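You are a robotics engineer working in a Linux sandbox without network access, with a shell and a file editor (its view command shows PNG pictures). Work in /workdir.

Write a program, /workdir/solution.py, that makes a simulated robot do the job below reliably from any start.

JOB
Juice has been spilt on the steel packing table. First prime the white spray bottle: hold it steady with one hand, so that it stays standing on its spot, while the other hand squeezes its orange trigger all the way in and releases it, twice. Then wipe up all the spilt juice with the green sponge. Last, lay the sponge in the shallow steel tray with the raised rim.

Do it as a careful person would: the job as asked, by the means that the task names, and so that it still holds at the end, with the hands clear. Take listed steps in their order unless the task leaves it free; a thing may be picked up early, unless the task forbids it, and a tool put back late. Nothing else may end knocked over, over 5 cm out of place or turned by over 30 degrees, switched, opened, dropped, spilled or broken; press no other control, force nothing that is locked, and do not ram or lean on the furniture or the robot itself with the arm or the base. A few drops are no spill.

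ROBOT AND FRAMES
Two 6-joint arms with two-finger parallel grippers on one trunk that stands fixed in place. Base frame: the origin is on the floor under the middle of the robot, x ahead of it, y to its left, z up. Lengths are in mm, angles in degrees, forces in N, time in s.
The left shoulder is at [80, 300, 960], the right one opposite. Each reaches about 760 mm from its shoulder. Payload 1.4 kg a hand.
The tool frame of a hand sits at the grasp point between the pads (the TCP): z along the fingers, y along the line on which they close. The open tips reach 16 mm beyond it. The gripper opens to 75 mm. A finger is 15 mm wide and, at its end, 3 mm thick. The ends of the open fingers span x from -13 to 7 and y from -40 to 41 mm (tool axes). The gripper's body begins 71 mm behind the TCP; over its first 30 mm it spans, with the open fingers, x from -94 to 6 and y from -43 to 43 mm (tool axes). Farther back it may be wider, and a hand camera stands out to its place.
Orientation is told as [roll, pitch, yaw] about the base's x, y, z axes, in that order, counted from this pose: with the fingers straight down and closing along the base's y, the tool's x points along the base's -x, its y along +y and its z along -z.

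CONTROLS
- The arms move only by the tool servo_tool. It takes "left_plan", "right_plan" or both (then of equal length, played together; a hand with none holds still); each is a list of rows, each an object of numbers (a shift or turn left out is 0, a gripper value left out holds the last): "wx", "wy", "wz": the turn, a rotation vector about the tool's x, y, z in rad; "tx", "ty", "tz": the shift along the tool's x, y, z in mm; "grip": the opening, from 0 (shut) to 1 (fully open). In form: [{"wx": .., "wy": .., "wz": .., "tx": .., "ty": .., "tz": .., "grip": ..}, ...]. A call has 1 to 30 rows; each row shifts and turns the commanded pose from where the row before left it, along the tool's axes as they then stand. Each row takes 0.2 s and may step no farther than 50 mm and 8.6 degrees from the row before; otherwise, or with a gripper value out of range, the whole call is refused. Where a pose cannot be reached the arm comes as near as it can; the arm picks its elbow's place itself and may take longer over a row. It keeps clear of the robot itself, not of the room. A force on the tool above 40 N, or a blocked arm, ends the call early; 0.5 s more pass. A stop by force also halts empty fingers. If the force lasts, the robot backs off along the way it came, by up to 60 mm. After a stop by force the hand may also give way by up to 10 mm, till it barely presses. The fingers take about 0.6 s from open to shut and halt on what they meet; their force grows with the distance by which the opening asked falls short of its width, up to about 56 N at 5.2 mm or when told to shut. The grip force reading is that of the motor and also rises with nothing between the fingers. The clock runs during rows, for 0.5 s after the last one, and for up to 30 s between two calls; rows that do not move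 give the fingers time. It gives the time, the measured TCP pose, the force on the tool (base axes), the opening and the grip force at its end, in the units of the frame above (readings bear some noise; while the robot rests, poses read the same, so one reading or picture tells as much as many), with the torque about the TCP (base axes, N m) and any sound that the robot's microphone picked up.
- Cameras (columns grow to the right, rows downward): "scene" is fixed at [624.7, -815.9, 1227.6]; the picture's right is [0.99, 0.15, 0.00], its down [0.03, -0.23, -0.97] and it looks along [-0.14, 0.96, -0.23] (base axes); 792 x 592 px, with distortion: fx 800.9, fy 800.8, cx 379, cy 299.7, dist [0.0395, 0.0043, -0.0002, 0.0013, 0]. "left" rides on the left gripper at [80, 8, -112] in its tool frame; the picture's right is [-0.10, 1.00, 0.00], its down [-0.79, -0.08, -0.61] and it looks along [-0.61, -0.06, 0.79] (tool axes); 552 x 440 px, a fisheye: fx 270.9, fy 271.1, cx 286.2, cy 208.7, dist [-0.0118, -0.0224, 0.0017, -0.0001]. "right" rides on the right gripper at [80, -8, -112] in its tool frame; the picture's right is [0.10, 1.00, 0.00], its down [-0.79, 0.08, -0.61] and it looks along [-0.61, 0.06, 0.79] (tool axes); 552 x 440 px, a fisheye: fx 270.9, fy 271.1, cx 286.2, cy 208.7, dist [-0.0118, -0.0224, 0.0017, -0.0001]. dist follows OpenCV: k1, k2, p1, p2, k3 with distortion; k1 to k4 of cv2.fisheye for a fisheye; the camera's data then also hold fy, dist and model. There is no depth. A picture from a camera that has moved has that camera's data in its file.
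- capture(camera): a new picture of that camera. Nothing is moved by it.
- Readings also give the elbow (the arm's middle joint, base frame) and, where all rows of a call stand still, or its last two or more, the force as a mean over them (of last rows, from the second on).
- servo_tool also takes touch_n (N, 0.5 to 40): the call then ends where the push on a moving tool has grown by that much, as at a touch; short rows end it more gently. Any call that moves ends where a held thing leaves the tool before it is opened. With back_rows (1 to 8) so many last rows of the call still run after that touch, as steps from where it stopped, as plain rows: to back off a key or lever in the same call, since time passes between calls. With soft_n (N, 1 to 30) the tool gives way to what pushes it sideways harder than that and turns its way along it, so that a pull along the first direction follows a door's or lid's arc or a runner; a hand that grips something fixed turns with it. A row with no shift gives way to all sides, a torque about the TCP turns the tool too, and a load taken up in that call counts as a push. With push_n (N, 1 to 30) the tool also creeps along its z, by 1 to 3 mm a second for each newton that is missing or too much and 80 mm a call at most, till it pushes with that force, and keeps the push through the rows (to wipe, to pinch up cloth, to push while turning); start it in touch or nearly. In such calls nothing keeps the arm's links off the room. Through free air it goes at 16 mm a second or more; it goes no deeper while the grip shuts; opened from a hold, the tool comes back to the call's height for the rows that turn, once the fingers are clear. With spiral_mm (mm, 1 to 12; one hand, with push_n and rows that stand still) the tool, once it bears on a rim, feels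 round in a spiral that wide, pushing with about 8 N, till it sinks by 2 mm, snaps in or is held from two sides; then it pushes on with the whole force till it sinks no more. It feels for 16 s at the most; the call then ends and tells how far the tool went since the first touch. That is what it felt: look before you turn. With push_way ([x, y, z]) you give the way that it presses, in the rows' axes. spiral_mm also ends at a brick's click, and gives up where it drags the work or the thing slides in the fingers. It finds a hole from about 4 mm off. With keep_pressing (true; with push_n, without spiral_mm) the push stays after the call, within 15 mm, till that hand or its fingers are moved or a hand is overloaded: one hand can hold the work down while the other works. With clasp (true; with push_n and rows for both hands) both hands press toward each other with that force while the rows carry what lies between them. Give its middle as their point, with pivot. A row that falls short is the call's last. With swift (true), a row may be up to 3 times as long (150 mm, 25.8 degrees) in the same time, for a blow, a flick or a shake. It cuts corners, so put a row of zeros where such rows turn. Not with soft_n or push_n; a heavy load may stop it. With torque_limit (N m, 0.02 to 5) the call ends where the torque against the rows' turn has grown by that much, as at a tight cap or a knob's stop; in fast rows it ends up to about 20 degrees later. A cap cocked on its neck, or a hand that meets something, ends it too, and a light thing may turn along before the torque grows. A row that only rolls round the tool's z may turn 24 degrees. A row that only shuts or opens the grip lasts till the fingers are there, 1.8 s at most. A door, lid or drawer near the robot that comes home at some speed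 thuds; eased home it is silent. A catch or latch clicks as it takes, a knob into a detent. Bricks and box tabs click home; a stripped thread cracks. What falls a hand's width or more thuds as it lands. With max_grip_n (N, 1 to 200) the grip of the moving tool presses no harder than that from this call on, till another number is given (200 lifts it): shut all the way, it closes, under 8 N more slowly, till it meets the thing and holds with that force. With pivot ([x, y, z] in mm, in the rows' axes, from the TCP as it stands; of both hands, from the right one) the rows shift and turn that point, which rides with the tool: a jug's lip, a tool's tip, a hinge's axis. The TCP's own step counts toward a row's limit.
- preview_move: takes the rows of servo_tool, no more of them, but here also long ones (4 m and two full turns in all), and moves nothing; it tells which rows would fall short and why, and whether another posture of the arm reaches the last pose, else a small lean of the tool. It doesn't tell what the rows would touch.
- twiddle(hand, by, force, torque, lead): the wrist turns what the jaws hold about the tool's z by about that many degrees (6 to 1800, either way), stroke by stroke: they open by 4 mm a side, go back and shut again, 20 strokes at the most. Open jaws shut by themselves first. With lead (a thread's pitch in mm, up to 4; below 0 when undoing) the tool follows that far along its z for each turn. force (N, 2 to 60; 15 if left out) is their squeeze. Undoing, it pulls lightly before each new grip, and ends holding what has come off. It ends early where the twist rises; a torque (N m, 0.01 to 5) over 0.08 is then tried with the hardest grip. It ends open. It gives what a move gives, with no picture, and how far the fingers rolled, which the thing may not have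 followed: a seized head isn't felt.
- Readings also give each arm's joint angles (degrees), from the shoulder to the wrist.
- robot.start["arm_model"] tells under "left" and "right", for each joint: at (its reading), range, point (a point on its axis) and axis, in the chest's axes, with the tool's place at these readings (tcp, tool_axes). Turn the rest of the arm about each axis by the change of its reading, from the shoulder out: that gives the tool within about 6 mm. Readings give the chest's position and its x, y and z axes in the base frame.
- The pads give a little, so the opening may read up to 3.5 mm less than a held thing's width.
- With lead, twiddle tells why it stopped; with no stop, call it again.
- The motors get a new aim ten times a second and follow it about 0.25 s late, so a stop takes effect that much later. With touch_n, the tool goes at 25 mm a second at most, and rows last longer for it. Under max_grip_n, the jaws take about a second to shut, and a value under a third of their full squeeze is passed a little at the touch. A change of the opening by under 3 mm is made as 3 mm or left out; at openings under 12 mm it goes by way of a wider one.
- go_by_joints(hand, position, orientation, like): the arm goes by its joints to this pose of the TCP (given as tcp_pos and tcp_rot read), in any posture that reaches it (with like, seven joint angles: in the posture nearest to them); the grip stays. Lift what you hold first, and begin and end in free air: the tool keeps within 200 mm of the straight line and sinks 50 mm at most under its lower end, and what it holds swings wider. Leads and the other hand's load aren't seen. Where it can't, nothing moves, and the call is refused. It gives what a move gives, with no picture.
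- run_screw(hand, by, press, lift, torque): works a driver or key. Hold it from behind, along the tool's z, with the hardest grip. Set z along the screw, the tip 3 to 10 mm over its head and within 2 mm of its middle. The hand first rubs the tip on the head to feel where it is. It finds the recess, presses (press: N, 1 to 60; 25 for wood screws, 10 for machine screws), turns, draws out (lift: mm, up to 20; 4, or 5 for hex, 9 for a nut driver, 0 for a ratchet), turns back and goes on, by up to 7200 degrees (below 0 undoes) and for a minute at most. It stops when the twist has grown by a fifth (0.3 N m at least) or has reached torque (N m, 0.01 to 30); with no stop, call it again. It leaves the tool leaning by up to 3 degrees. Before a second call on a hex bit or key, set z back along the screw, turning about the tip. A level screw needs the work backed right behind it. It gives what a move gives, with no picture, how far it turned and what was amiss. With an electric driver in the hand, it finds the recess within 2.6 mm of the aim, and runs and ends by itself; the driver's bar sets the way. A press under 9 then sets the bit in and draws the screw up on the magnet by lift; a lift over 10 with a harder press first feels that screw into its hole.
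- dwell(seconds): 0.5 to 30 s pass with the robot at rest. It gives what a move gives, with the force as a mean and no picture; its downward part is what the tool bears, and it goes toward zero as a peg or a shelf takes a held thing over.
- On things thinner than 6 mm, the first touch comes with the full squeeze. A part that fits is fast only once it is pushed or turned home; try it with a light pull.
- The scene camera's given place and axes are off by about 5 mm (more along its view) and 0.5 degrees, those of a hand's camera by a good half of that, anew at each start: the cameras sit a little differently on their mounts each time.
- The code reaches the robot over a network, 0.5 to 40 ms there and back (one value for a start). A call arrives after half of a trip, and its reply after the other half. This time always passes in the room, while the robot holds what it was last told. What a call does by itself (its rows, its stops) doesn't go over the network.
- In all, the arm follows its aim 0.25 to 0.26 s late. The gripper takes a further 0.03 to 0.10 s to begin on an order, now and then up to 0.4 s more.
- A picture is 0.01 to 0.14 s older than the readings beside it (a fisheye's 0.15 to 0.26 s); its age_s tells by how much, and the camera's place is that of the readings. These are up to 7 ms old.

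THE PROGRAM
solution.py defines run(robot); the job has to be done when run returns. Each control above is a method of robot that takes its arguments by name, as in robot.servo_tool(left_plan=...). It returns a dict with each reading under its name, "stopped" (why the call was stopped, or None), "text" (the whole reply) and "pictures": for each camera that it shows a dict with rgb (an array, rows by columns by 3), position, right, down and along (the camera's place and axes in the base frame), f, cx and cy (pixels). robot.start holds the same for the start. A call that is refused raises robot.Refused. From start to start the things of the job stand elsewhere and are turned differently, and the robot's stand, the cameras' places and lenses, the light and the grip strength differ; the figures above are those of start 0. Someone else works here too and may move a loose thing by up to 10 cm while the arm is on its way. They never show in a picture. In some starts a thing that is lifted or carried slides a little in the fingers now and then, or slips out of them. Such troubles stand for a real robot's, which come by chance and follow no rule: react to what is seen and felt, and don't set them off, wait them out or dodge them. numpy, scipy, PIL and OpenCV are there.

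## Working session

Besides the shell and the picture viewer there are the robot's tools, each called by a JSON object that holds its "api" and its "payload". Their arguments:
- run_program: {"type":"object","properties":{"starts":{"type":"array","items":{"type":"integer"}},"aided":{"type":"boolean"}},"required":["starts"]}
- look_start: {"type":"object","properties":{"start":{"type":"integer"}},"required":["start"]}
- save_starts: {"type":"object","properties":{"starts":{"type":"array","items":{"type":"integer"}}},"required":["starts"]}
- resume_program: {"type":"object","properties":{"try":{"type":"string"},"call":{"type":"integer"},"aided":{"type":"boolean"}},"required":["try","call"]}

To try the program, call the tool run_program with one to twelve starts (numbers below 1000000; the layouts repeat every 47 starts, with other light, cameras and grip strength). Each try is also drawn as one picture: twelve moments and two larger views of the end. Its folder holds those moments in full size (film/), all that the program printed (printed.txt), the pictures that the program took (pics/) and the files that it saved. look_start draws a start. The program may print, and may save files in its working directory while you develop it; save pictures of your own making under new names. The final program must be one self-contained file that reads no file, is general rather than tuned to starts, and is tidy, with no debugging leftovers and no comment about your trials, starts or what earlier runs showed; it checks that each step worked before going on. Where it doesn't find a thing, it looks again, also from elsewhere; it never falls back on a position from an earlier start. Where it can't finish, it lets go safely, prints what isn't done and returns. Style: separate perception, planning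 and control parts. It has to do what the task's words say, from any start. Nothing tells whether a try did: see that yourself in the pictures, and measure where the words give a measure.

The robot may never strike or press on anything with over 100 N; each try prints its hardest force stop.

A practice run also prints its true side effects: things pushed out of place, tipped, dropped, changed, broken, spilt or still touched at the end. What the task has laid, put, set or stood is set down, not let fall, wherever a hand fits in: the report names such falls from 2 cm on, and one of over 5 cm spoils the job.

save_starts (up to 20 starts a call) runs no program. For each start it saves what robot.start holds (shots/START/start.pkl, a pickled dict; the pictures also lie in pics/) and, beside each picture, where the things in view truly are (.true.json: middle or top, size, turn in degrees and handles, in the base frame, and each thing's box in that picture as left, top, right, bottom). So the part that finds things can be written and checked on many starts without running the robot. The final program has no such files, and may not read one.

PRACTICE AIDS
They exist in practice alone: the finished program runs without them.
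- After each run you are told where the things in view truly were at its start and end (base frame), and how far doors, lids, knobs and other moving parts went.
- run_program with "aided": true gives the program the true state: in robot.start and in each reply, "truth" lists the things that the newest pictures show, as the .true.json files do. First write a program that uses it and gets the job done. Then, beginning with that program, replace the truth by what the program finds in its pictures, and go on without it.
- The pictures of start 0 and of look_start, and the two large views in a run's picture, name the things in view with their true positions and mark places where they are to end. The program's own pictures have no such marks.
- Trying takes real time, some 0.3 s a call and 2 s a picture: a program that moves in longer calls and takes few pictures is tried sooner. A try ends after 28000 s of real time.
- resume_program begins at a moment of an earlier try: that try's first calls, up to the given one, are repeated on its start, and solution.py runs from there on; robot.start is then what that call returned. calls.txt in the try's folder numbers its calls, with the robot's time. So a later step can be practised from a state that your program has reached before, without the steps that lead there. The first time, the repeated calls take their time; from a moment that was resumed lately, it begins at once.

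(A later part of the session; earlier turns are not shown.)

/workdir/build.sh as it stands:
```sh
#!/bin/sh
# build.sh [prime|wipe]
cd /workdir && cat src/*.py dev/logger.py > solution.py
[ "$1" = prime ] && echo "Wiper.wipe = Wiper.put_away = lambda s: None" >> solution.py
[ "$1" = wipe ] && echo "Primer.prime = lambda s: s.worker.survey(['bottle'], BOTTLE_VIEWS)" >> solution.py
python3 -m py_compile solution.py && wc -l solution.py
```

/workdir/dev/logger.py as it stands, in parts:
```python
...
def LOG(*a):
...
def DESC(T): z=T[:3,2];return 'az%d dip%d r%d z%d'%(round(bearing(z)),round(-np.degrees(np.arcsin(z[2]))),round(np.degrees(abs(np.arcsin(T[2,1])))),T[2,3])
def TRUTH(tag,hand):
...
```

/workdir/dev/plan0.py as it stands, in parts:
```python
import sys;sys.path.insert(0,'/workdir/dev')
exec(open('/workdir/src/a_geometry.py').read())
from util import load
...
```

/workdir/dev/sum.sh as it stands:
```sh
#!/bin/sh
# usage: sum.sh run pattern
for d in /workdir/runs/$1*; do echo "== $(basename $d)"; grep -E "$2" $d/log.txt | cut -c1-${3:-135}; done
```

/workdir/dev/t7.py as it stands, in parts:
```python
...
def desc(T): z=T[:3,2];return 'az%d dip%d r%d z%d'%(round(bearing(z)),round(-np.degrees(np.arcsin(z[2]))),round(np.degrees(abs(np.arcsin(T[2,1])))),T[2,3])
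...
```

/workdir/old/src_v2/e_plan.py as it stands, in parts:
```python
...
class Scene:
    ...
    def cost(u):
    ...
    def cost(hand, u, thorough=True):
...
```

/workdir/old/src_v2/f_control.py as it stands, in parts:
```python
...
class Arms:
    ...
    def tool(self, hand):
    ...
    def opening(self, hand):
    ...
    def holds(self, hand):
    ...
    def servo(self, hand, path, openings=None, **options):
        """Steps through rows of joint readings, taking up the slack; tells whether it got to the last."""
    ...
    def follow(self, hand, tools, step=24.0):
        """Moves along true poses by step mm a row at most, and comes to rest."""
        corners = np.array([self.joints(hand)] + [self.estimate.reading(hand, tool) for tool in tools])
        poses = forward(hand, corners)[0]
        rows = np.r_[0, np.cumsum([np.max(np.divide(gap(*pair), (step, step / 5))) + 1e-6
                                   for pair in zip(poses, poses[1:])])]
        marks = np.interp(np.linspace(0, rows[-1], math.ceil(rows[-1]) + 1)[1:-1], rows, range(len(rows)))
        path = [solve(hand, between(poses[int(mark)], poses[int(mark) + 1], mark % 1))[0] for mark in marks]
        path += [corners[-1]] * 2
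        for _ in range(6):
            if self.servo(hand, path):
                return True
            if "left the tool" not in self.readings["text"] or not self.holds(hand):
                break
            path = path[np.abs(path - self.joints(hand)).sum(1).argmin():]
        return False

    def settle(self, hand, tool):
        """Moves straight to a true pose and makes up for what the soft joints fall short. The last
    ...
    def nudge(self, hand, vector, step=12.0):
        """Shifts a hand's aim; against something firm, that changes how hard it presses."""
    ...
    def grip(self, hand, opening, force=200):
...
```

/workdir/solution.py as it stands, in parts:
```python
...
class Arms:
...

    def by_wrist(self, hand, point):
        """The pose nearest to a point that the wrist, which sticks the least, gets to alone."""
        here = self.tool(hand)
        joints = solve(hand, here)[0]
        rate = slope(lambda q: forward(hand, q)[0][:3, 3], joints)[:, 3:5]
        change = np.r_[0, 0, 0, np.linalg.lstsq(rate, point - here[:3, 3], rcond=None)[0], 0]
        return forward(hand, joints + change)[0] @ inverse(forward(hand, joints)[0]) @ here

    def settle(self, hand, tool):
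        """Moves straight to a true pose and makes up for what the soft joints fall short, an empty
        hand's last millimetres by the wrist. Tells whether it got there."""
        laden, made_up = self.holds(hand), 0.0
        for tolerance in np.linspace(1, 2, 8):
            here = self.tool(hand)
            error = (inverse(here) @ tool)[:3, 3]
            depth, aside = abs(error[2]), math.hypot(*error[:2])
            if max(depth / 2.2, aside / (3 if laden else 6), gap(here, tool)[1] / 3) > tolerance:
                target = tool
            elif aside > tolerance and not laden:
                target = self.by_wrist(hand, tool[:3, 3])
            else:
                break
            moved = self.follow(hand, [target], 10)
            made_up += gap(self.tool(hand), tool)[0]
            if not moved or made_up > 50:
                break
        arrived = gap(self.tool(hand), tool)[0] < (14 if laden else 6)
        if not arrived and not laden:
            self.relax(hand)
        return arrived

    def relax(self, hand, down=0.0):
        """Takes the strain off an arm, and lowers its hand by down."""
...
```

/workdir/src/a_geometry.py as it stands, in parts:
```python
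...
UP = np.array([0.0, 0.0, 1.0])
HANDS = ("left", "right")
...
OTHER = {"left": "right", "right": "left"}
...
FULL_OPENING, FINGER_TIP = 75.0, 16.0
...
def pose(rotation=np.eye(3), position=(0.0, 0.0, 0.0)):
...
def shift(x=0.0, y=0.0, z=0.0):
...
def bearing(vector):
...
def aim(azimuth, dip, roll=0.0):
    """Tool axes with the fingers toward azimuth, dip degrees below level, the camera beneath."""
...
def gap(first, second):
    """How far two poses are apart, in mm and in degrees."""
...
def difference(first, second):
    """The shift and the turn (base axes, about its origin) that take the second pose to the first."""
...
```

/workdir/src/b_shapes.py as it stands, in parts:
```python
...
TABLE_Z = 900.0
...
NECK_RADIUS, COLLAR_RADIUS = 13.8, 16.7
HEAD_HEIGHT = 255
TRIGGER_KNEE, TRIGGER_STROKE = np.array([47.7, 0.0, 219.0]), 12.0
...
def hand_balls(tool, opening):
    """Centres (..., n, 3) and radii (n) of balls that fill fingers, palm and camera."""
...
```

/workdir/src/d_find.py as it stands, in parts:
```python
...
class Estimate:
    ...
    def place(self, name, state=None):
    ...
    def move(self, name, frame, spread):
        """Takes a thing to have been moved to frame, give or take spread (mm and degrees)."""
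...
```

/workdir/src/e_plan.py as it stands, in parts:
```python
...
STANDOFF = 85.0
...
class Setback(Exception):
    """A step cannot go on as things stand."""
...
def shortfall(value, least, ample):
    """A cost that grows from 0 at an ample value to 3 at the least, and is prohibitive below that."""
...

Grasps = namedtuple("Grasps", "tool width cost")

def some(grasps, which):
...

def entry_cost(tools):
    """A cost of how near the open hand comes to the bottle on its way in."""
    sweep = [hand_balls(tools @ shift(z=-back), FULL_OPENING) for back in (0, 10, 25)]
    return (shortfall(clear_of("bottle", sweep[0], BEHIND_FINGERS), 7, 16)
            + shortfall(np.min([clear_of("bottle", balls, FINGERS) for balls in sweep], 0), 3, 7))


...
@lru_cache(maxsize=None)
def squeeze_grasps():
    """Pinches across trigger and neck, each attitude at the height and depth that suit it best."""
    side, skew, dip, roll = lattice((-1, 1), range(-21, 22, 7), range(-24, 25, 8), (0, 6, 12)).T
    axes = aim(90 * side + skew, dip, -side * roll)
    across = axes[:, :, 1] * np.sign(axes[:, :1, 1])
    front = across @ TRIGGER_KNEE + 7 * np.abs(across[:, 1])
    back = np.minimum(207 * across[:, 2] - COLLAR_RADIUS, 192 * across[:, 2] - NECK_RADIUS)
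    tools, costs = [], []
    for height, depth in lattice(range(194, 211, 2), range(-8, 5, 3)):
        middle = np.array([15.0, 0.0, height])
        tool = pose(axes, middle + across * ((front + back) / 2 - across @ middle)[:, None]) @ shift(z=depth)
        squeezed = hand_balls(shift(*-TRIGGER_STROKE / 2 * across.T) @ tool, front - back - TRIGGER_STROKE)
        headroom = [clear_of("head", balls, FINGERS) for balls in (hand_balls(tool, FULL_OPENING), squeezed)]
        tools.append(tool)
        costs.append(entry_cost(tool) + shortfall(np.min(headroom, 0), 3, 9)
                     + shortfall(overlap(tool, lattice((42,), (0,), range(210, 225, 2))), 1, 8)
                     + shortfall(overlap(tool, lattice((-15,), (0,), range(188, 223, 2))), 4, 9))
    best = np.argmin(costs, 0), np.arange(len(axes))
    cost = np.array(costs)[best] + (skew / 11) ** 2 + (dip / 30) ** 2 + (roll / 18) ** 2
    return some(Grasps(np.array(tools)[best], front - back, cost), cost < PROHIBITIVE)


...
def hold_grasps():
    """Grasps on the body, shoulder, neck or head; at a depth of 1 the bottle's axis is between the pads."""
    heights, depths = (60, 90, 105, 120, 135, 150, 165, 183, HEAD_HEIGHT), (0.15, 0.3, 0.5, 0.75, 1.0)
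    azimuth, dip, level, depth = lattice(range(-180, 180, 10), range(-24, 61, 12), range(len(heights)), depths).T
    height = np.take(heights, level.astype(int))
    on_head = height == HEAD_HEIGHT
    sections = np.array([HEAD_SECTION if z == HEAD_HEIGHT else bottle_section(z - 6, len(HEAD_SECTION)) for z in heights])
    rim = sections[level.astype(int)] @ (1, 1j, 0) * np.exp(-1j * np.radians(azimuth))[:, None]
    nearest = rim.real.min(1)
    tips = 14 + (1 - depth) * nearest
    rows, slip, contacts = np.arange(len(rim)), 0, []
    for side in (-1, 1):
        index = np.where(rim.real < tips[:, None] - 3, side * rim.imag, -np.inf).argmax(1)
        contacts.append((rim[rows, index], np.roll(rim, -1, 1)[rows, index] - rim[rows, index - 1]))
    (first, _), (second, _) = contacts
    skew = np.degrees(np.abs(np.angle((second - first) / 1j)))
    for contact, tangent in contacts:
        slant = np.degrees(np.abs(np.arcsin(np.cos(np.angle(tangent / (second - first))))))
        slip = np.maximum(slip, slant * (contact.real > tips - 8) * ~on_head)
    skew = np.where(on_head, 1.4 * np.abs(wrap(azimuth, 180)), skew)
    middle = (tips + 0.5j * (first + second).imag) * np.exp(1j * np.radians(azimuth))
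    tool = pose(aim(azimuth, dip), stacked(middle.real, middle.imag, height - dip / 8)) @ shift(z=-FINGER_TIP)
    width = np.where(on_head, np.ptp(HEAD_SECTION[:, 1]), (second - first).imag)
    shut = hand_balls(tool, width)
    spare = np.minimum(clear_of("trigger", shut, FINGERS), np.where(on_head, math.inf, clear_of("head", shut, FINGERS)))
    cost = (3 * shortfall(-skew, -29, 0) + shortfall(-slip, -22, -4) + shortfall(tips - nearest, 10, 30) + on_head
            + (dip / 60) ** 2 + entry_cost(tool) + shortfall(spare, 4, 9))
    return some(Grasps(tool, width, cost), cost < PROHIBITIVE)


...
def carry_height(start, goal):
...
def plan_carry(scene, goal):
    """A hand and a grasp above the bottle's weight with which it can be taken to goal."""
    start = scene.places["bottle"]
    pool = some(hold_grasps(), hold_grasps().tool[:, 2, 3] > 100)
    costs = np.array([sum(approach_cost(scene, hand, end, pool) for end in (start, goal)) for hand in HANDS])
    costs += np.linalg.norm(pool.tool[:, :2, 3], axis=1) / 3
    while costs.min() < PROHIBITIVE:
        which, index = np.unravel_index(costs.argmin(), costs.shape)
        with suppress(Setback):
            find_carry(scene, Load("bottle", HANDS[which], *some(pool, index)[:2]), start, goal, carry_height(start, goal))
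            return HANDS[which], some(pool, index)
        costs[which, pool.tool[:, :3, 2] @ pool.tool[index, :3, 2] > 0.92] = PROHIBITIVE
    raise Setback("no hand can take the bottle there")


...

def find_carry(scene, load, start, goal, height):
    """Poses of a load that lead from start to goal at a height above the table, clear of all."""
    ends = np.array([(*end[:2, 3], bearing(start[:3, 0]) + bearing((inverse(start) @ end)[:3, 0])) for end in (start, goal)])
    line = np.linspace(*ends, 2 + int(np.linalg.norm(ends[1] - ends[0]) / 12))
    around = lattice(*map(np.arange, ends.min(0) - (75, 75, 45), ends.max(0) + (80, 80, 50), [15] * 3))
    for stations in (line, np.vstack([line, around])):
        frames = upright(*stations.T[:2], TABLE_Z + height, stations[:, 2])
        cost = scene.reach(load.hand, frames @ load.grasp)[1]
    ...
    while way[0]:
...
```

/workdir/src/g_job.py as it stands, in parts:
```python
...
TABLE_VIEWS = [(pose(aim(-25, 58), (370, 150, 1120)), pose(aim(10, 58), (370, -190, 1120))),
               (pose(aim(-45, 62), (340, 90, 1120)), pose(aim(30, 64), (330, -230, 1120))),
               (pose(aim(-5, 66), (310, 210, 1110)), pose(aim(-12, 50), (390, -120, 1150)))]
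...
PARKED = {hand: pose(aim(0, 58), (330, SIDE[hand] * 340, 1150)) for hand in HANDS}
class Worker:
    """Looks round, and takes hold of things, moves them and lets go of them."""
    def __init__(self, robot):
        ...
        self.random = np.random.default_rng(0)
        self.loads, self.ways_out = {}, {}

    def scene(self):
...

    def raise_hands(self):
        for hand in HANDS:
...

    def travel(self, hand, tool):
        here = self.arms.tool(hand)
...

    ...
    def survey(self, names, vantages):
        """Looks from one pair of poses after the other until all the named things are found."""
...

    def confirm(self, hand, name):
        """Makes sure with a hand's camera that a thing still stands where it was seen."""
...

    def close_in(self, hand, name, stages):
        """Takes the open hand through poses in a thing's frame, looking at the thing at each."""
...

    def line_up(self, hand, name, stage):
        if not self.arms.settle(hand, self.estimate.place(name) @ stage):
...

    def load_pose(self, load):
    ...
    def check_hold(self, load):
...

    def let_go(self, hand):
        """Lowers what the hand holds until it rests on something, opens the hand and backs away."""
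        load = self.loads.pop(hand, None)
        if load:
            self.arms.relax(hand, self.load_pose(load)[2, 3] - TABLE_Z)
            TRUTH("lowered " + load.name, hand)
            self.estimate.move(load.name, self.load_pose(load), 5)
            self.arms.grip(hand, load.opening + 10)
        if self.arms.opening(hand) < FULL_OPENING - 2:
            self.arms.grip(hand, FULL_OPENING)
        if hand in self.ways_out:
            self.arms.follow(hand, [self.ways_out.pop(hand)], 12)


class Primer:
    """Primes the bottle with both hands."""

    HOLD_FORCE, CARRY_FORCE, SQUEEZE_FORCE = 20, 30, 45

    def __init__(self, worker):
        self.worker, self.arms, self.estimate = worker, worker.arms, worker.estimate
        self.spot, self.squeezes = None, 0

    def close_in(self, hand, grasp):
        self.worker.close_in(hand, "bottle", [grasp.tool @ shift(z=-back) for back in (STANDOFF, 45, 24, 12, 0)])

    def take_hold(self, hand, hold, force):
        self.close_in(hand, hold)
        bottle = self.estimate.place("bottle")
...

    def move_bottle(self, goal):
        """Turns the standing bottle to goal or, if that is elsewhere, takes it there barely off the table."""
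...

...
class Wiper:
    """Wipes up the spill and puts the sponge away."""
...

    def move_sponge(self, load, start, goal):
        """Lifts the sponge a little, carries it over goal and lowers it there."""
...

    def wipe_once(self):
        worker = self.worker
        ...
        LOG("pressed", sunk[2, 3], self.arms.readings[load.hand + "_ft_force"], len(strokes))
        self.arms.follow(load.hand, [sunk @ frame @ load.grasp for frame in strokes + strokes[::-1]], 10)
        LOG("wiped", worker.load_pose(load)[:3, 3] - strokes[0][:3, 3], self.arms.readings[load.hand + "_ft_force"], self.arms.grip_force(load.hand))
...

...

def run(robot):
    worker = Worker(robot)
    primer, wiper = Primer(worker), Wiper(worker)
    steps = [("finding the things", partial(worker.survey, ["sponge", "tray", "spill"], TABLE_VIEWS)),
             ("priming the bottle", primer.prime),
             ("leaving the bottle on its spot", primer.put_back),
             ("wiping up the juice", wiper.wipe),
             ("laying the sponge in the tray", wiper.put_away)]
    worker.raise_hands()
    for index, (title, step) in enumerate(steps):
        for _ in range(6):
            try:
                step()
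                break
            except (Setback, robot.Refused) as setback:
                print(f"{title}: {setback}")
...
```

```bash
cd /workdir && cp -r src old/src_v3 && python3 - <<'E'
import re
def sub(f,a,b,n=1):
    s=open(f).read(); assert s.count(a)>=1,(f,a); open(f,'w').write(s.replace(a,b) if n==0 else s.replace(a,b,n))
P='src/e_plan.py';C='src/f_control.py';J='src/g_job.py';S='src/b_shapes.py'
sub(S,"HEAD_HEIGHT = 255","NECK_HEIGHT, HEAD_HEIGHT = 187, 255")
sub(P,'Grasps = namedtuple("Grasps", "tool width cost")','Grasps = namedtuple("Grasps", "tool width entry cost")')
sub(P,'''def entry_cost(tools):
    """A cost of how near the open hand comes to the bottle on its way in."""
    sweep = [hand_balls(tools @ shift(z=-back), FULL_OPENING) for back in (0, 10, 25)]''','''def entry_cost(tools, opening):
    """A cost of how near the open hand comes to the bottle on its way in."""
    sweep = [hand_balls(tools @ shift(z=-back), opening) for back in (0, 10, 25)]''')
sub(P,"costs.append(entry_cost(tool) +","costs.append(entry_cost(tool, FULL_OPENING) +")
sub(P,"Grasps(np.array(tools)[best], front - back, cost)","Grasps(np.array(tools)[best], front - back, np.full(len(cost), FULL_OPENING), cost)")
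sub(P,"(60, 90, 105, 120, 135, 150, 165, 183, HEAD_HEIGHT)","(60, 90, 105, 120, 135, 150, 165, NECK_HEIGHT, HEAD_HEIGHT)")
sub(P,'''    shut = hand_balls(tool, width)
''','''    shut, entry = hand_balls(tool, width), np.where(height == NECK_HEIGHT, 2 * COLLAR_RADIUS + 13, FULL_OPENING)
''')
sub(P,"entry_cost(tool) + shortfall(spare, 4, 9))\n    return some(Grasps(tool, width, cost)","entry_cost(tool, entry) + shortfall(spare, 4, 9))\n    return some(Grasps(tool, width, entry, cost)")
sub(P,'''    """A hand and a grasp above the bottle's weight with which it can be taken to goal."""
    start = scene.places["bottle"]
    pool = some(hold_grasps(), hold_grasps().tool[:, 2, 3] > 100)
''','''    """A hand and a grasp with which the bottle can be taken to goal. It is lifted only by its neck or
    head, since its tapering shoulder would slip from the fingers."""
    start = scene.places["bottle"]
    height = carry_height(start, goal)
    pool = some(hold_grasps(), hold_grasps().tool[:, 2, 3] > (NECK_HEIGHT - 8 if height else 100))
''')
sub(P,"start, goal, carry_height(start, goal))\n            return HANDS","start, goal, height)\n            return HANDS")
E
cd dev && export OMP_NUM_THREADS=1 OPENBLAS_NUM_THREADS=1 && cat > t13.py <<'E'
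from lib import *
from t7 import desc
g=hold_grasps();n=some(g,np.abs(g.tool[:,2,3]-190)<12)
az=np.round([bearing(t[:3,2]) for t in n.tool])
for a in np.unique(az):
    w=np.flatnonzero(az==a);i=w[n.cost[w].argmin()];print(desc(n.tool[i]),len(w),round(n.cost[i],1),n.width[i].round(1),np.linalg.norm(n.tool[i,:2,3]).round(),end=' | ')
E
python3 t13.py; timeout 500 python3 t7.py 1 12 15 22 39 42 41 24 26 30 33 34
```

```text
az-180 dip-12 r0 z185 12 0.7 27.6 2.0 | az-110 dip-24 r0 z183 2 3.4 27.6 4.0 | az-100 dip-24 r0 z183 18 0.9 27.6 8.0 | az-90 dip-12 r0 z185 22 0.2 27.6 2.0 | az-80 dip0 r0 z187 18 0.1 27.6 2.0 | az-70 dip-12 r0 z185 17 0.1 27.6 2.0 | az-60 dip-12 r0 z185 13 0.1 27.6 2.0 | az-50 dip-12 r0 z185 12 0.1 27.6 2.0 | az-40 dip-12 r0 z185 11 0.1 27.6 2.0 | az-30 dip-12 r0 z185 11 0.1 27.6 2.0 | az-20 dip-12 r0 z185 10 0.1 27.6 2.0 | az-10 dip-12 r0 z185 9 0.1 27.6 2.0 | az0 dip-12 r0 z185 13 0.1 27.6 2.0 | az10 dip-12 r0 z185 9 0.1 27.6 2.0 | az20 dip-12 r0 z185 10 0.1 27.6 2.0 | az30 dip-12 r0 z185 11 0.1 27.6 2.0 | az40 dip-12 r0 z185 11 0.1 27.6 2.0 | az50 dip-12 r0 z185 12 0.1 27.6 2.0 | az60 dip-12 r0 z185 13 0.1 27.6 2.0 | az70 dip-12 r0 z185 17 0.1 27.6 2.0 | az80 dip0 r0 z187 19 0.1 27.6 2.0 | az90 dip-12 r0 z185 22 0.1 27.6 2.0 | az100 dip-24 r0 z183 18 0.8 27.6 8.0 | az110 dip-24 r0 z183 3 3.4 27.6 4.0 | 183 1809
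1 d917 2.7 r H[az0 dip0 r0 z135] S[az-97 dip-16 r0 z202] [-140.  -48.   30.] Cl[az-10 dip-12 r0 z253] 2s
12 d818 2.7 l H[az0 dip12 r0 z106] S[az90 dip-8 r12 z204] [-100.  -24.  -45.] Cl[az0 dip0 r0 z255] 4s
15 d905 2.3 l H[az-180 dip12 r0 z256] S[az-90 dip-16 r0 z202] [-160.  -60.  -45.] Cl[az-180 dip-24 r0 z251] 10s
22 d915 2.4 r H[az0 dip0 r0 z135] S[az-97 dip-16 r0 z202] [-140.  -48.   15.] Cl[az-20 dip-12 r0 z253] 2s
39 d923 2.5 r H[az0 dip0 r0 z135] S[az-97 dip-8 r0 z198] [-120.  -80.   45.] Cl[az0 dip-12 r0 z253] 2s
42 d899 2.2 r H[az0 dip0 r0 z135] S[az-97 dip-16 r0 z202] [-140.  -24.   45.] Cl[az-10 dip-12 r0 z253] 2s
41 d861 2.6 l H[az-180 dip24 r0 z258] S[az-97 dip-16 r0 z202] [-100.  -60.    0.] Cl[az-180 dip-12 r0 z185] 4s
24 d795 3.1 r H[az0 dip0 r0 z135] S[az-90 dip-8 r0 z201] [-16.  -8. -15.] Cl[az-80 dip-12 r0 z185] 1s
26 d835 7.5 r H[az-10 dip0 r0 z120] S[az-97 dip-8 r0 z198] [-32. -24. -30.] Cl[az-80 dip0 r0 z187] 1s
30 d803 10.1 r H[az-170 dip0 r0 z120] S[az90 dip-16 r6 z200] [-16.   0. -45.] Cl[az100 dip-12 r0 z185] 2s
33 d816 9.1 r H[az-170 dip0 r0 z120] S[az90 dip-8 r12 z204] [-16. -16. -15.] Cl[az90 dip-12 r0 z185] 2s
34 d782 4.6 r H[az-10 dip0 r0 z135] S[az-97 dip0 r12 z204] [ -8.  -8. -30.] Cl[az-80 dip0 r0 z187] 1s
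```

```bash
cd /workdir && cat > dev/sub.py <<'E'
P='/workdir/src/e_plan.py';C='/workdir/src/f_control.py';J='/workdir/src/g_job.py';S='/workdir/src/b_shapes.py';V='/workdir/src/c_vision.py';D='/workdir/src/d_find.py';A='/workdir/src/a_geometry.py'
def sub(f,a,b,n=1):
    s=open(f).read(); assert s.count(a)>=1,(f,a); open(f,'w').write(s.replace(a,b) if n==0 else s.replace(a,b,n))
def span(f,a,z,b):
    s=open(f).read(); i=s.index(a); j=s.index(z,i) if z else len(s); open(f,'w').write(s[:i]+b+s[j:])
E
cd dev && python3 - <<'E'
from sub import *
span(C,'''        path += [corners[-1]] * 2
''','''    def by_wrist''','''        return self.servo(hand, path + [corners[-1]] * 2)

''')
sub(C,'"""Moves along true poses by step mm a row at most, and comes to rest."""','"""Moves along true poses by step mm a row at most, and comes to rest; tells whether nothing stopped it."""')
sub(C,'''        laden, made_up = self.holds(hand), 0.0
''','''        laden, moved, made_up = self.holds(hand), True, 0.0
''')
sub(C,"arrived = gap(self.tool(hand), tool)[0] < (14 if laden else 6)","arrived = moved and gap(self.tool(hand), tool)[0] < (14 if laden else 6)")
span(J,'    def close_in(self, hand, name, stages):','    def line_up','''    def close_in(self, hand, name, stages, entry=FULL_OPENING):
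        """Takes the hand, opened to entry, through poses in a thing's frame, looking at the thing at each."""
        if OTHER[hand] not in self.loads:
            self.travel(OTHER[hand], PARKED[OTHER[hand]])
        self.travel(hand, self.estimate.place(name) @ stages[0])
        self.confirm(hand, name)
        self.ways_out[hand], self.entries[hand] = self.estimate.place(name) @ stages[0], entry
        self.arms.open_to(hand, entry)
        for stage in stages[1:]:
            self.arms.settle(hand, self.estimate.place(name) @ stage)
            self.confirm(hand, name)
            self.line_up(hand, name, stage)

''')
sub(J,"self.loads, self.ways_out = {}, {}","self.loads, self.ways_out, self.entries = {}, {}, {}")
span(J,'    def let_go(self, hand):','class Primer','''    def let_go(self, hand):
        """Lowers what the hand holds until it rests on something, opens the hand and backs away."""
        load = self.loads.pop(hand, None)
        if load and self.arms.holds(hand):
            self.arms.relax(hand, self.load_pose(load)[2, 3] - TABLE_Z)
            TRUTH("lowered " + load.name, hand)
            self.estimate.move(load.name, self.load_pose(load), 5)
            self.arms.open_to(hand, load.opening + 10)
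        if hand in self.ways_out:
            self.arms.open_to(hand, self.entries[hand])
            self.arms.follow(hand, [self.ways_out.pop(hand)], 12)
        self.arms.open_to(hand, FULL_OPENING)

    def attempt(self, title, step):
        """Tries a step until it works, letting go after each setback; tells whether it did."""
        for _ in range(6):
            try:
                step()
                return True
            except (Setback, self.arms.robot.Refused) as setback:
                print(f"{title}: {setback}")
                LOG("SETBACK", title, setback)
                for hand in sorted(HANDS, key=self.loads.__contains__):
                    self.let_go(hand)
        return False


''')
sub(J,"HOLD_FORCE, CARRY_FORCE, SQUEEZE_FORCE = 20, 30, 45","HOLD_FORCE, CARRY_FORCE, SQUEEZE_FORCE = 20, 36, 45")
sub(J,'''        self.worker.close_in(hand, "bottle", [grasp.tool @ shift(z=-back) for back in (STANDOFF, 45, 24, 12, 0)])''','''        self.worker.close_in(hand, "bottle", grasp.tool @ shift(z=[-STANDOFF, -45, -24, -12, 0]), grasp.entry)''')
span(J,'    def move_bottle(self, goal):','    def squeeze','''    def take_weight(self, load, height):
        """Pulls upward until the soft arm bears the bottle and has it about that far off the table."""
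        for _ in range(12):
            self.arms.nudge(load.hand, 13 * UP, 7)
            self.worker.check_hold(load)
            if self.worker.load_pose(load)[2, 3] > TABLE_Z + height - 6:
                return
        raise Setback("the bottle does not come off the table")

    def move_bottle(self, goal):
        """Turns the standing bottle to goal or, if that is elsewhere, takes it there barely off the table."""
        worker, arms = self.worker, self.arms
        hand, hold = plan_carry(worker.scene(), goal)
        LOG("carry", hand, DESC(hold.tool), difference(goal, self.estimate.place("bottle"))[[0, 1, 5]] * [1, 1, 57])
        lift = carry_height(self.estimate.place("bottle"), goal)
        load = self.take_hold(hand, hold, self.CARRY_FORCE)
        start = self.estimate.place("bottle")
        arrived = False
        for frame in find_carry(worker.scene(), load, start, goal if lift else pose(goal[:3, :3], start[:3, 3]), lift):
            if not arrived:
                self.take_weight(load, lift)
            higher = np.clip(worker.load_pose(load)[2, 3] - frame[2, 3], 0, 5)
            arrived = arms.settle(hand, shift(z=higher) @ frame @ load.grasp)
            self.estimate.move("bottle", worker.load_pose(load), 1.5)
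            worker.ways_out[hand] = self.estimate.place("bottle") @ load.grasp @ shift(z=-STANDOFF)
            TRUTH("carried %s %.0f w%.1f" % (arrived, worker.load_pose(load)[2, 3], arms.opening(hand)), hand) if lift else 0
            worker.check_hold(load)
            if gap(worker.load_pose(load), frame)[0] > 30:
                raise Setback("the bottle does not follow its way")
        worker.let_go(hand)
        TRUTH("released", hand)

''')
span(J,'    def move_sponge(self','    def wipe_once','''    def guide(self, load, frames, step):
        """Takes the sponge through poses. Its giving way in the fingers may end a move as if it were lost."""
        for _ in range(8):
            through = self.arms.follow(load.hand, [frame @ load.grasp for frame in frames], step)
            self.worker.ways_out[load.hand] = shift(z=36) @ self.arms.tool(load.hand)
            self.worker.check_hold(load)
            if through:
                return
            if "left the tool" not in self.arms.readings["text"]:
                break
            frames = frames[np.argmin([sum(gap(frame, self.worker.load_pose(load))) for frame in frames]):]
        raise Setback("the sponge was stopped on its way")

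    def move_sponge(self, load, start, goal):
        """Lifts the sponge a little, carries it over goal and lowers it there."""
        worker = self.worker
        path = find_carry(worker.scene(), load, start, goal, self.CARRY_HEIGHT)
        self.guide(load, path[:1], 10)
        self.arms.settle(load.hand, path[0] @ load.grasp)
        self.guide(load, path[1:], 15)
        self.arms.settle(load.hand, shift(z=8) @ goal @ load.grasp)
        worker.check_hold(load)
        self.arms.nudge(load.hand, -10 * UP, 5)

''')
sub(J,"self.arms.follow(load.hand, [sunk @ frame @ load.grasp for frame in strokes + strokes[::-1]], 10)","self.guide(load, [sunk @ frame for frame in strokes + strokes[::-1]], 10)")
span(J,'def run(robot):',None,'''def run(robot):
    worker = Worker(robot)
    primer, wiper = Primer(worker), Wiper(worker)
    finding, priming = "finding the things", "priming the bottle"
    steps = [(finding, worker.look_round, None),
             (priming, primer.prime, finding),
             ("leaving the bottle on its spot", primer.put_back, None),
             ("wiping up the juice", wiper.wipe, priming),
             ("laying the sponge in the tray", wiper.put_away, priming)]
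    undone = []
    for title, step, prerequisite in steps:
        if prerequisite in undone or not worker.attempt(title, step):
            undone.append(title)
    print("Not done: " + ", ".join(undone) if undone else "Done.")
''')
span(J,'    def raise_hands(self):','    def travel','')
sub(J,'''    def confirm(self, hand, name):''','''    def look_round(self):
        for hand in HANDS:
            tool = self.arms.tool(hand)
            if tool[2, 3] < TABLE_Z + 100:
                self.arms.follow(hand, [pose(aim(bearing(-tool[:3, 0]), 85), (*tool[:2, 3], TABLE_Z + 115))])
        self.survey(["sponge", "tray", "spill"], TABLE_VIEWS)

    def confirm(self, hand, name):''')
open(C,'a').write('''
    def open_to(self, hand, opening):
        if abs(self.opening(hand) - opening) > 3:
            self.grip(hand, opening)
''')
E
cd .. && ./build.sh prime
```

```text
1917 solution.py
```

{"api": "run_program", "payload": {"starts": [73,142,77,71], "aided": true}}

```text
start 73: the program ran to its end; ended at 271 s after 206 calls; force stops 0; side effects: none; picture: runs/017_start73/film.png
truly, at the start (base frame, mm): spray bottle middle [753.0, 169.0, 1035.0], turned -105.0 degrees; third spray bottle trigger middle [762.0, 205.0, 1125.0], turned to -0.0 degrees (shut 0.0, open 20.0); sponge middle [530.0, 130.0, 915.0]; shallow steel tray middle [564.0, -195.0, 911.0], turned 86.0 degrees; label scale print button middle [582.0, -488.0, 919.0], slid to -0.0 (shut 0.0, open 3.0); label scale tare button middle [582.0, -522.0, 919.0], slid to -0.0 (shut 0.0, open 3.0); label scale middle [692.0, -430.0, 909.0], turned -90.0 degrees; label scale pan middle [716.0, -430.0, 929.0], slid to 0.2 (shut 0.0, open 9.0); rye loaf middle [525.0, -700.0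, 937.0], turned 20.0 degrees
truly, at the end (base frame, mm): spray bottle middle [758.0, 172.0, 1035.0], turned -104.0 degrees; third spray bottle trigger middle [768.0, 207.0, 1125.0], turned to -0.0 degrees (shut 0.0, open 20.0); sponge middle [530.0, 130.0, 915.0]; shallow steel tray middle [564.0, -195.0, 911.0], turned 86.0 degrees
truly, parts that move: third spray bottle trigger turns from 0 (shut) to 20 (open) degrees: -0 at the start, -0 to 20 on the way, -0 at the end; label scale print button slides from 0 (shut) to 3 (open) mm: -0 at the start, -0 to -0 on the way, -0 at the end; label scale tare button slides from 0 (shut) to 3 (open) mm: -0 at the start, -0 to -0 on the way, -0 at the end; label scale pan slides from 0 (shut) to 9 (open) mm: 0.2 at the start, 0.2 to 0.2 on the way, 0.2 at the end; bag sealer bar turns from 0 (shut) to 22 (open) degrees: 22 at the start, 22 to 22 on the way, 22 at the end; stopcock turns from 90 (shut) to 0 (open) degrees: 0 at the start, 0 to 0 on the way, 0 at the end
Done.
cpu 48.3 calls 207

start 142: the program ran to its end; ended at 356 s after 275 calls; force stops 0; side effects: none; picture: runs/017_start142/film.png
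truly, at the start (base frame, mm): spray bottle middle [821.0, 216.0, 1035.0], turned -172.0 degrees; third spray bottle trigger middle [858.0, 222.0, 1125.0], turned to -0.0 degrees (shut 0.0, open 20.0); sponge middle [480.0, 130.0, 915.0]; shallow steel tray middle [549.0, -190.0, 911.0], turned 176.0 degrees; label scale print button middle [606.0, -488.0, 919.0], slid to -0.0 (shut 0.0, open 3.0); label scale tare button middle [606.0, -522.0, 919.0], slid to -0.0 (shut 0.0, open 3.0); label scale middle [716.0, -430.0, 909.0], turned -90.0 degrees
truly, at the end (base frame, mm): spray bottle middle [819.0, 222.0, 1035.0], turned -169.0 degrees; third spray bottle trigger middle [854.0, 229.0, 1125.0], turned to -0.0 degrees (shut 0.0, open 20.0); sponge middle [480.0, 130.0, 915.0]; shallow steel tray middle [549.0, -190.0, 911.0], turned 176.0 degrees
truly, parts that move: third spray bottle trigger turns from 0 (shut) to 20 (open) degrees: -0 at the start, -0 to 20 on the way, -0 at the end; label scale print button slides from 0 (shut) to 3 (open) mm: -0 at the start, -0 to -0 on the way, -0 at the end; label scale tare button slides from 0 (shut) to 3 (open) mm: -0 at the start, -0 to -0 on the way, -0 at the end; bag sealer bar turns from 0 (shut) to 22 (open) degrees: 22 at the start, 22 to 22 on the way, 22 at the end; stopcock turns from 90 (shut) to 0 (open) degrees: 0 at the start, 0 to 0 on the way, 0 at the end
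leaving the bottle on its spot: the bottle is not in the hand
Done.
cpu 67.1 calls 276

start 77: the program ran to its end; ended at 455 s after 332 calls; force stops 0; side effects: none; picture: runs/017_start77/film.png
truly, at the start (base frame, mm): spray bottle middle [748.0, 112.0, 1035.0], turned 73.0 degrees; third spray bottle trigger middle [737.0, 77.0, 1125.0], turned to -0.0 degrees (shut 0.0, open 20.0); sponge middle [530.0, 180.0, 915.0]; shallow steel tray middle [667.0, -137.0, 911.0], turned -7.0 degrees; label scale print button middle [617.0, -468.0, 919.0], slid to -0.0 (shut 0.0, open 3.0); label scale tare button middle [617.0, -502.0, 919.0], slid to -0.0 (shut 0.0, open 3.0); label scale middle [727.0, -410.0, 909.0], turned -90.0 degrees; label scale pan middle [751.0, -410.0, 929.0], slid to 0.2 (shut 0.0, open 9.0); rye loaf middle [560.0, -680.0, 937.0], turned 20.0 degrees
truly, at the end (base frame, mm): spray bottle middle [750.0, 114.0, 1035.0], turned 74.0 degrees; third spray bottle trigger middle [740.0, 79.0, 1125.0], turned to -0.0 degrees (shut 0.0, open 20.0); sponge middle [530.0, 180.0, 915.0]; shallow steel tray middle [667.0, -137.0, 911.0], turned -7.0 degrees
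truly, parts that move: third spray bottle trigger turns from 0 (shut) to 20 (open) degrees: -0 at the start, -0 to 20 on the way, -0 at the end; label scale print button slides from 0 (shut) to 3 (open) mm: -0 at the start, -0 to -0 on the way, -0 at the end; label scale tare button slides from 0 (shut) to 3 (open) mm: -0 at the start, -0 to -0 on the way, -0 at the end; label scale pan slides from 0 (shut) to 9 (open) mm: 0.2 at the start, 0.2 to 0.2 on the way, 0.2 at the end; bag sealer bar turns from 0 (shut) to 22 (open) degrees: 22 at the start, 22 to 22 on the way, 22 at the end; stopcock turns from 90 (shut) to 0 (open) degrees: 0 at the start, 0 to 0 on the way, 0 at the end
priming the bottle: the left hand did not get to the bottle
Done.
cpu 95.7 calls 333

start 71: the program ran to its end; ended at 134 s after 97 calls; force stops 0; side effects: none; picture: runs/017_start71/film.png
truly, at the start (base frame, mm): spray bottle middle [698.0, 178.0, 1035.0], turned -126.0 degrees; third spray bottle trigger middle [720.0, 208.0, 1125.0], turned to -0.0 degrees (shut 0.0, open 20.0); sponge middle [480.0, 130.0, 915.0]; shallow steel tray middle [560.0, -196.0, 911.0], turned -14.0 degrees; label scale print button middle [534.0, -488.0, 919.0], slid to -0.0 (shut 0.0, open 3.0); label scale tare button middle [534.0, -522.0, 919.0], slid to -0.0 (shut 0.0, open 3.0); label scale middle [644.0, -430.0, 909.0], turned -90.0 degrees; label scale pan middle [668.0, -430.0, 929.0], slid to 0.2 (shut 0.0, open 9.0); rye loaf middle [477.0, -700.0, 937.0], turned 20.0 degrees
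truly, at the end (base frame, mm): spray bottle middle [701.0, 178.0, 1035.0], turned -131.0 degrees; third spray bottle trigger middle [725.0, 206.0, 1125.0], turned to -0.0 degrees (shut 0.0, open 20.0); sponge middle [480.0, 130.0, 915.0]; shallow steel tray middle [560.0, -196.0, 911.0], turned -14.0 degrees
truly, parts that move: third spray bottle trigger turns from 0 (shut) to 20 (open) degrees: -0 at the start, -0 to 20 on the way, -0 at the end; label scale print button slides from 0 (shut) to 3 (open) mm: -0 at the start, -0 to -0 on the way, -0 at the end; label scale tare button slides from 0 (shut) to 3 (open) mm: -0 at the start, -0 to -0 on the way, -0 at the end; label scale pan slides from 0 (shut) to 9 (open) mm: 0.2 at the start, 0.2 to 0.2 on the way, 0.2 at the end; bag sealer bar turns from 0 (shut) to 22 (open) degrees: 22 at the start, 22 to 22 on the way, 22 at the end; stopcock turns from 90 (shut) to 0 (open) degrees: 0 at the start, 0 to 0 on the way, 0 at the end
Done.
cpu 28.7 calls 98
```

```bash
cd /workdir && dev/sum.sh 017_start7 "plan|carry|hold|TRUTH (lowered|rel|squ)|SETBACK|astray" 140; dev/sum.sh 017_start142 "plan|carry|hold|TRUTH|SETBACK|astray|stop" 120
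```

```text
== 017_start71
10 20s plan 9.06 right az-10 dip0 r0 z120 | az-90 dip0 r12 z204
42 64s hold 49.3 51.0 16.0
71 97s TRUTH squeezed [ 700.  177. 1036.] yaw -130.0 tilt 1 foot 900.0 trig 20.0
82 109s TRUTH squeezed [ 700.  178. 1035.] yaw -131.0 tilt 1 foot 900.0 trig 20.0
90 122s TRUTH lowered bottle [ 701.  179. 1035.] yaw -131.0 tilt 0 foot 900.0 trig -0.0
97 133s astray 5.41 2.87
== 017_start73
10 19s plan 8.14 right az-10 dip0 r0 z120 | az-97 dip-8 r0 z198
10 19s carry left az-80 dip0 r0 z187 [-32.  -16.  -29.8]
33 52s hold 27.59 31.6 31.5
59 80s TRUTH lowered bottle [ 724.  149. 1036.] yaw -133.0 tilt 5 foot 898.0 trig -0.0
64 85s TRUTH released [ 713.  154. 1035.] yaw -131.0 tilt 0 foot 900.0 trig -0.0
68 91s plan 5.99 right az-10 dip0 r0 z120 | az-97 dip-8 r0 z198
95 126s hold 49.3 50.5 16.2
124 165s TRUTH squeezed [ 714.  153. 1035.] yaw -134.0 tilt 0 foot 900.0 trig 20.0
138 180s TRUTH squeezed [ 714.  153. 1035.] yaw -135.0 tilt 0 foot 900.0 trig 20.0
146 193s TRUTH lowered bottle [ 714.  153. 1035.] yaw -135.0 tilt 0 foot 900.0 trig -0.0
153 203s astray 37.8 28.58
153 203s carry left az-80 dip0 r0 z187 [35.1 13.9 28.4]
169 229s hold 27.59 31.9 32.6
197 259s TRUTH lowered bottle [ 755.  172. 1035.] yaw -104.0 tilt 1 foot 900.0 trig -0.0
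202 264s TRUTH released [ 758.  172. 1035.] yaw -104.0 tilt 0 foot 900.0 trig -0.0
206 270s astray 6.95 1.12
== 017_start77
10 19s plan 9.9 right az-170 dip0 r0 z120 | az90 dip-16 r6 z200
10 19s carry left az100 dip-12 r0 z185 [-16.    0.  -44.8]
31 53s hold 27.59 30.4 34.3
59 84s TRUTH lowered bottle [ 734.  103. 1036.] yaw 26.0 tilt 2 foot 900.0 trig -0.0
64 90s TRUTH released [ 735.  100. 1035.] yaw 26.0 tilt 0 foot 900.0 trig -0.0
68 97s plan 9.93 right az-180 dip-12 r0 z253 | az90 dip-24 r0 z201
68 97s carry left az100 dip0 r0 z165 [0.  0.  1.6]
92 132s hold 48.21 47.2 33.5
96 135s TRUTH lowered bottle [ 735.  100. 1035.] yaw 26.0 tilt 0 foot 900.0 trig -0.0
100 139s TRUTH released [ 735.  100. 1035.] yaw 26.0 tilt 0 foot 900.0 trig -0.0
104 146s plan 10.26 right az-180 dip-12 r0 z253 | az90 dip-24 r0 z201
124 179s hold 24.8 24.2 17.7
147 206s SETBACK priming the bottle the left hand did not get to the bottle
150 209s TRUTH lowered bottle [ 735.  100. 1035.] yaw 27.0 tilt 0 foot 900.0 trig -0.0
157 222s plan 10.12 right az-180 dip-12 r0 z253 | az90 dip-24 r0 z201
157 222s carry left az100 dip0 r0 z165 [0.  0.  0.8]
183 263s hold 48.21 46.4 33.7
187 266s TRUTH lowered bottle [ 735.  100. 1035.] yaw 27.0 tilt 0 foot 900.0 trig -0.0
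191 270s TRUTH released [ 735.  100. 1035.] yaw 27.0 tilt 0 foot 900.0 trig -0.0
195 278s plan 9.89 right az-180 dip-12 r0 z253 | az90 dip-16 r0 z199
216 311s hold 24.8 23.8 18.1
244 341s TRUTH squeezed [ 734.  101. 1035.] yaw 27.0 tilt 0 foot 900.0 trig 20.0
258 354s TRUTH squeezed [ 734.  101. 1035.] yaw 27.0 tilt 1 foot 900.0 trig 20.0
266 367s TRUTH lowered bottle [ 734.  100. 1035.] yaw 27.0 tilt 1 foot 900.0 trig -0.0
273 378s astray 17.62 45.44
273 378s carry left az100 dip-12 r0 z185 [12.6 12.3 45.2]
296 413s hold 27.59 30.0 33.8
323 442s TRUTH lowered bottle [ 752.  114. 1035.] yaw 74.0 tilt 1 foot 900.0 trig -0.0
328 448s TRUTH released [ 750.  114. 1035.] yaw 74.0 tilt 0 foot 900.0 trig -0.0
332 455s astray 4.42 0.96
== 017_start142
10 20s plan 2.49 right az0 dip0 r0 z135 | az-97 dip-16 r0 z202
10 20s carry left az-10 dip-24 r0 z251 [-140.   -60.    29.8]
28 51s hold 24.8 24.0 32.8
43 67s TRUTH carried True 913 w24.0 [ 834.  212. 1042.] yaw 176.0 tilt 4 foot 904.0 trig -0.0
46 69s TRUTH carried True 917 w24.0 [ 821.  210. 1047.] yaw 179.0 tilt 3 foot 909.0 trig -0.0
49 72s TRUTH carried True 918 w24.0 [ 812.  229. 1049.] yaw 176.0 tilt 3 foot 911.0 trig -0.0
52 75s TRUTH carried True 920 w24.0 [ 796.  251. 1050.] yaw -169.0 tilt 3 foot 912.0 trig -0.0
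54 76s TRUTH carried True 922 w24.0 [ 783.  252. 1052.] yaw -169.0 tilt 3 foot 915.0 trig -0.0
56 78s TRUTH carried True 924 w24.0 [ 768.  250. 1056.] yaw -169.0 tilt 3 foot 918.0 trig -0.0
58 79s TRUTH carried True 923 w24.0 [ 750.  251. 1055.] yaw -169.0 tilt 2 foot 917.0 trig -0.0
60 80s TRUTH carried True 925 w24.0 [ 737.  234. 1057.] yaw -169.0 tilt 3 foot 920.0 trig -0.0
63 84s TRUTH carried True 924 w24.0 [ 719.  222. 1059.] yaw -153.0 tilt 3 foot 922.0 trig -0.0
67 87s TRUTH carried True 925 w24.0 [ 704.  206. 1060.] yaw -154.0 tilt 3 foot 923.0 trig -0.0
69 88s TRUTH carried True 921 w24.0 [ 691.  189. 1054.] yaw -154.0 tilt 2 foot 917.0 trig -0.0
73 92s TRUTH carried True 918 w24.0 [ 690.  173. 1053.] yaw -154.0 tilt 2 foot 916.0 trig -0.0
76 94s TRUTH carried True 921 w24.0 [ 689.  161. 1056.] yaw -146.0 tilt 3 foot 919.0 trig -0.0
78 98s TRUTH lowered bottle [ 684.  165. 1036.] yaw -145.0 tilt 2 foot 899.0 trig -0.0
82 103s TRUTH released [ 684.  168. 1035.] yaw -145.0 tilt 0 foot 900.0 trig -0.0
86 111s plan 4.49 right az0 dip0 r0 z135 | az-90 dip-8 r0 z201
115 151s hold 41.53 45.6 18.0
137 176s servo stop left stopped in row 1 (left hand): the held thing left the tool; the commanded pose is now the measu
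140 178s TRUTH squeezed [ 685.  168. 1035.] yaw -145.0 tilt 0 foot 900.0 trig 20.0
147 186s servo stop left stopped in row 1 (left hand): the held thing left the tool; the commanded pose is now the measu
150 188s TRUTH squeezed [ 684.  169. 1035.] yaw -145.0 tilt 0 foot 900.0 trig 20.0
158 200s TRUTH lowered bottle [ 684.  169. 1035.] yaw -145.0 tilt 0 foot 900.0 trig -0.0
165 212s astray 140.52 28.16
165 212s carry left az-20 dip-24 r0 z251 [140.9  45.6 -28. ]
184 244s hold 24.8 24.0 30.2
189 249s SETBACK leaving the bottle on its spot the bottle is not in the hand
195 260s astray 137.95 7.71
195 260s carry left az-10 dip-24 r0 z251 [130.   46.1   0.3]
217 295s hold 24.8 24.0 30.1
231 310s TRUTH carried True 918 w24.0 [ 699.  164. 1049.] yaw -176.0 tilt 3 foot 911.0 trig -0.0
234 312s TRUTH carried True 918 w24.0 [ 696.  179. 1049.] yaw -176.0 tilt 2 foot 911.0 trig -0.0
236 313s TRUTH carried True 916 w24.0 [ 697.  193. 1047.] yaw -176.0 tilt 2 foot 910.0 trig -0.0
238 314s TRUTH carried True 919 w24.0 [ 698.  208. 1049.] yaw -176.0 tilt 2 foot 912.0 trig -0.0
241 318s TRUTH carried True 919 w24.0 [ 710.  227. 1053.] yaw -161.0 tilt 2 foot 916.0 trig -0.0
243 319s TRUTH carried True 920 w24.0 [ 725.  223. 1051.] yaw -161.0 tilt 2 foot 914.0 trig -0.0
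245 320s TRUTH carried True 919 w24.0 [ 739.  241. 1050.] yaw -161.0 tilt 2 foot 914.0 trig -0.0
247 322s TRUTH carried True 917 w24.0 [ 756.  257. 1048.] yaw -161.0 tilt 2 foot 911.0 trig -0.0
249 323s TRUTH carried True 915 w24.0 [ 770.  255. 1046.] yaw -161.0 tilt 2 foot 909.0 trig -0.0
251 324s TRUTH carried True 918 w24.0 [ 783.  252. 1049.] yaw -161.0 tilt 2 foot 912.0 trig -0.0
255 329s TRUTH carried True 916 w24.0 [ 799.  240. 1044.] yaw -176.0 tilt 1 foot 908.0 trig -0.0
261 334s TRUTH carried True 916 w24.0 [ 815.  225. 1043.] yaw -176.0 tilt 1 foot 907.0 trig -0.0
265 338s TRUTH carried True 917 w24.0 [ 821.  219. 1047.] yaw -169.0 tilt 2 foot 910.0 trig -0.0
267 343s TRUTH lowered bottle [ 819.  221. 1035.] yaw -169.0 tilt 1 foot 900.0 trig -0.0
271 348s TRUTH released [ 819.  222. 1035.] yaw -169.0 tilt 0 foot 900.0 trig -0.0
275 355s astray 7.23 4.17
```

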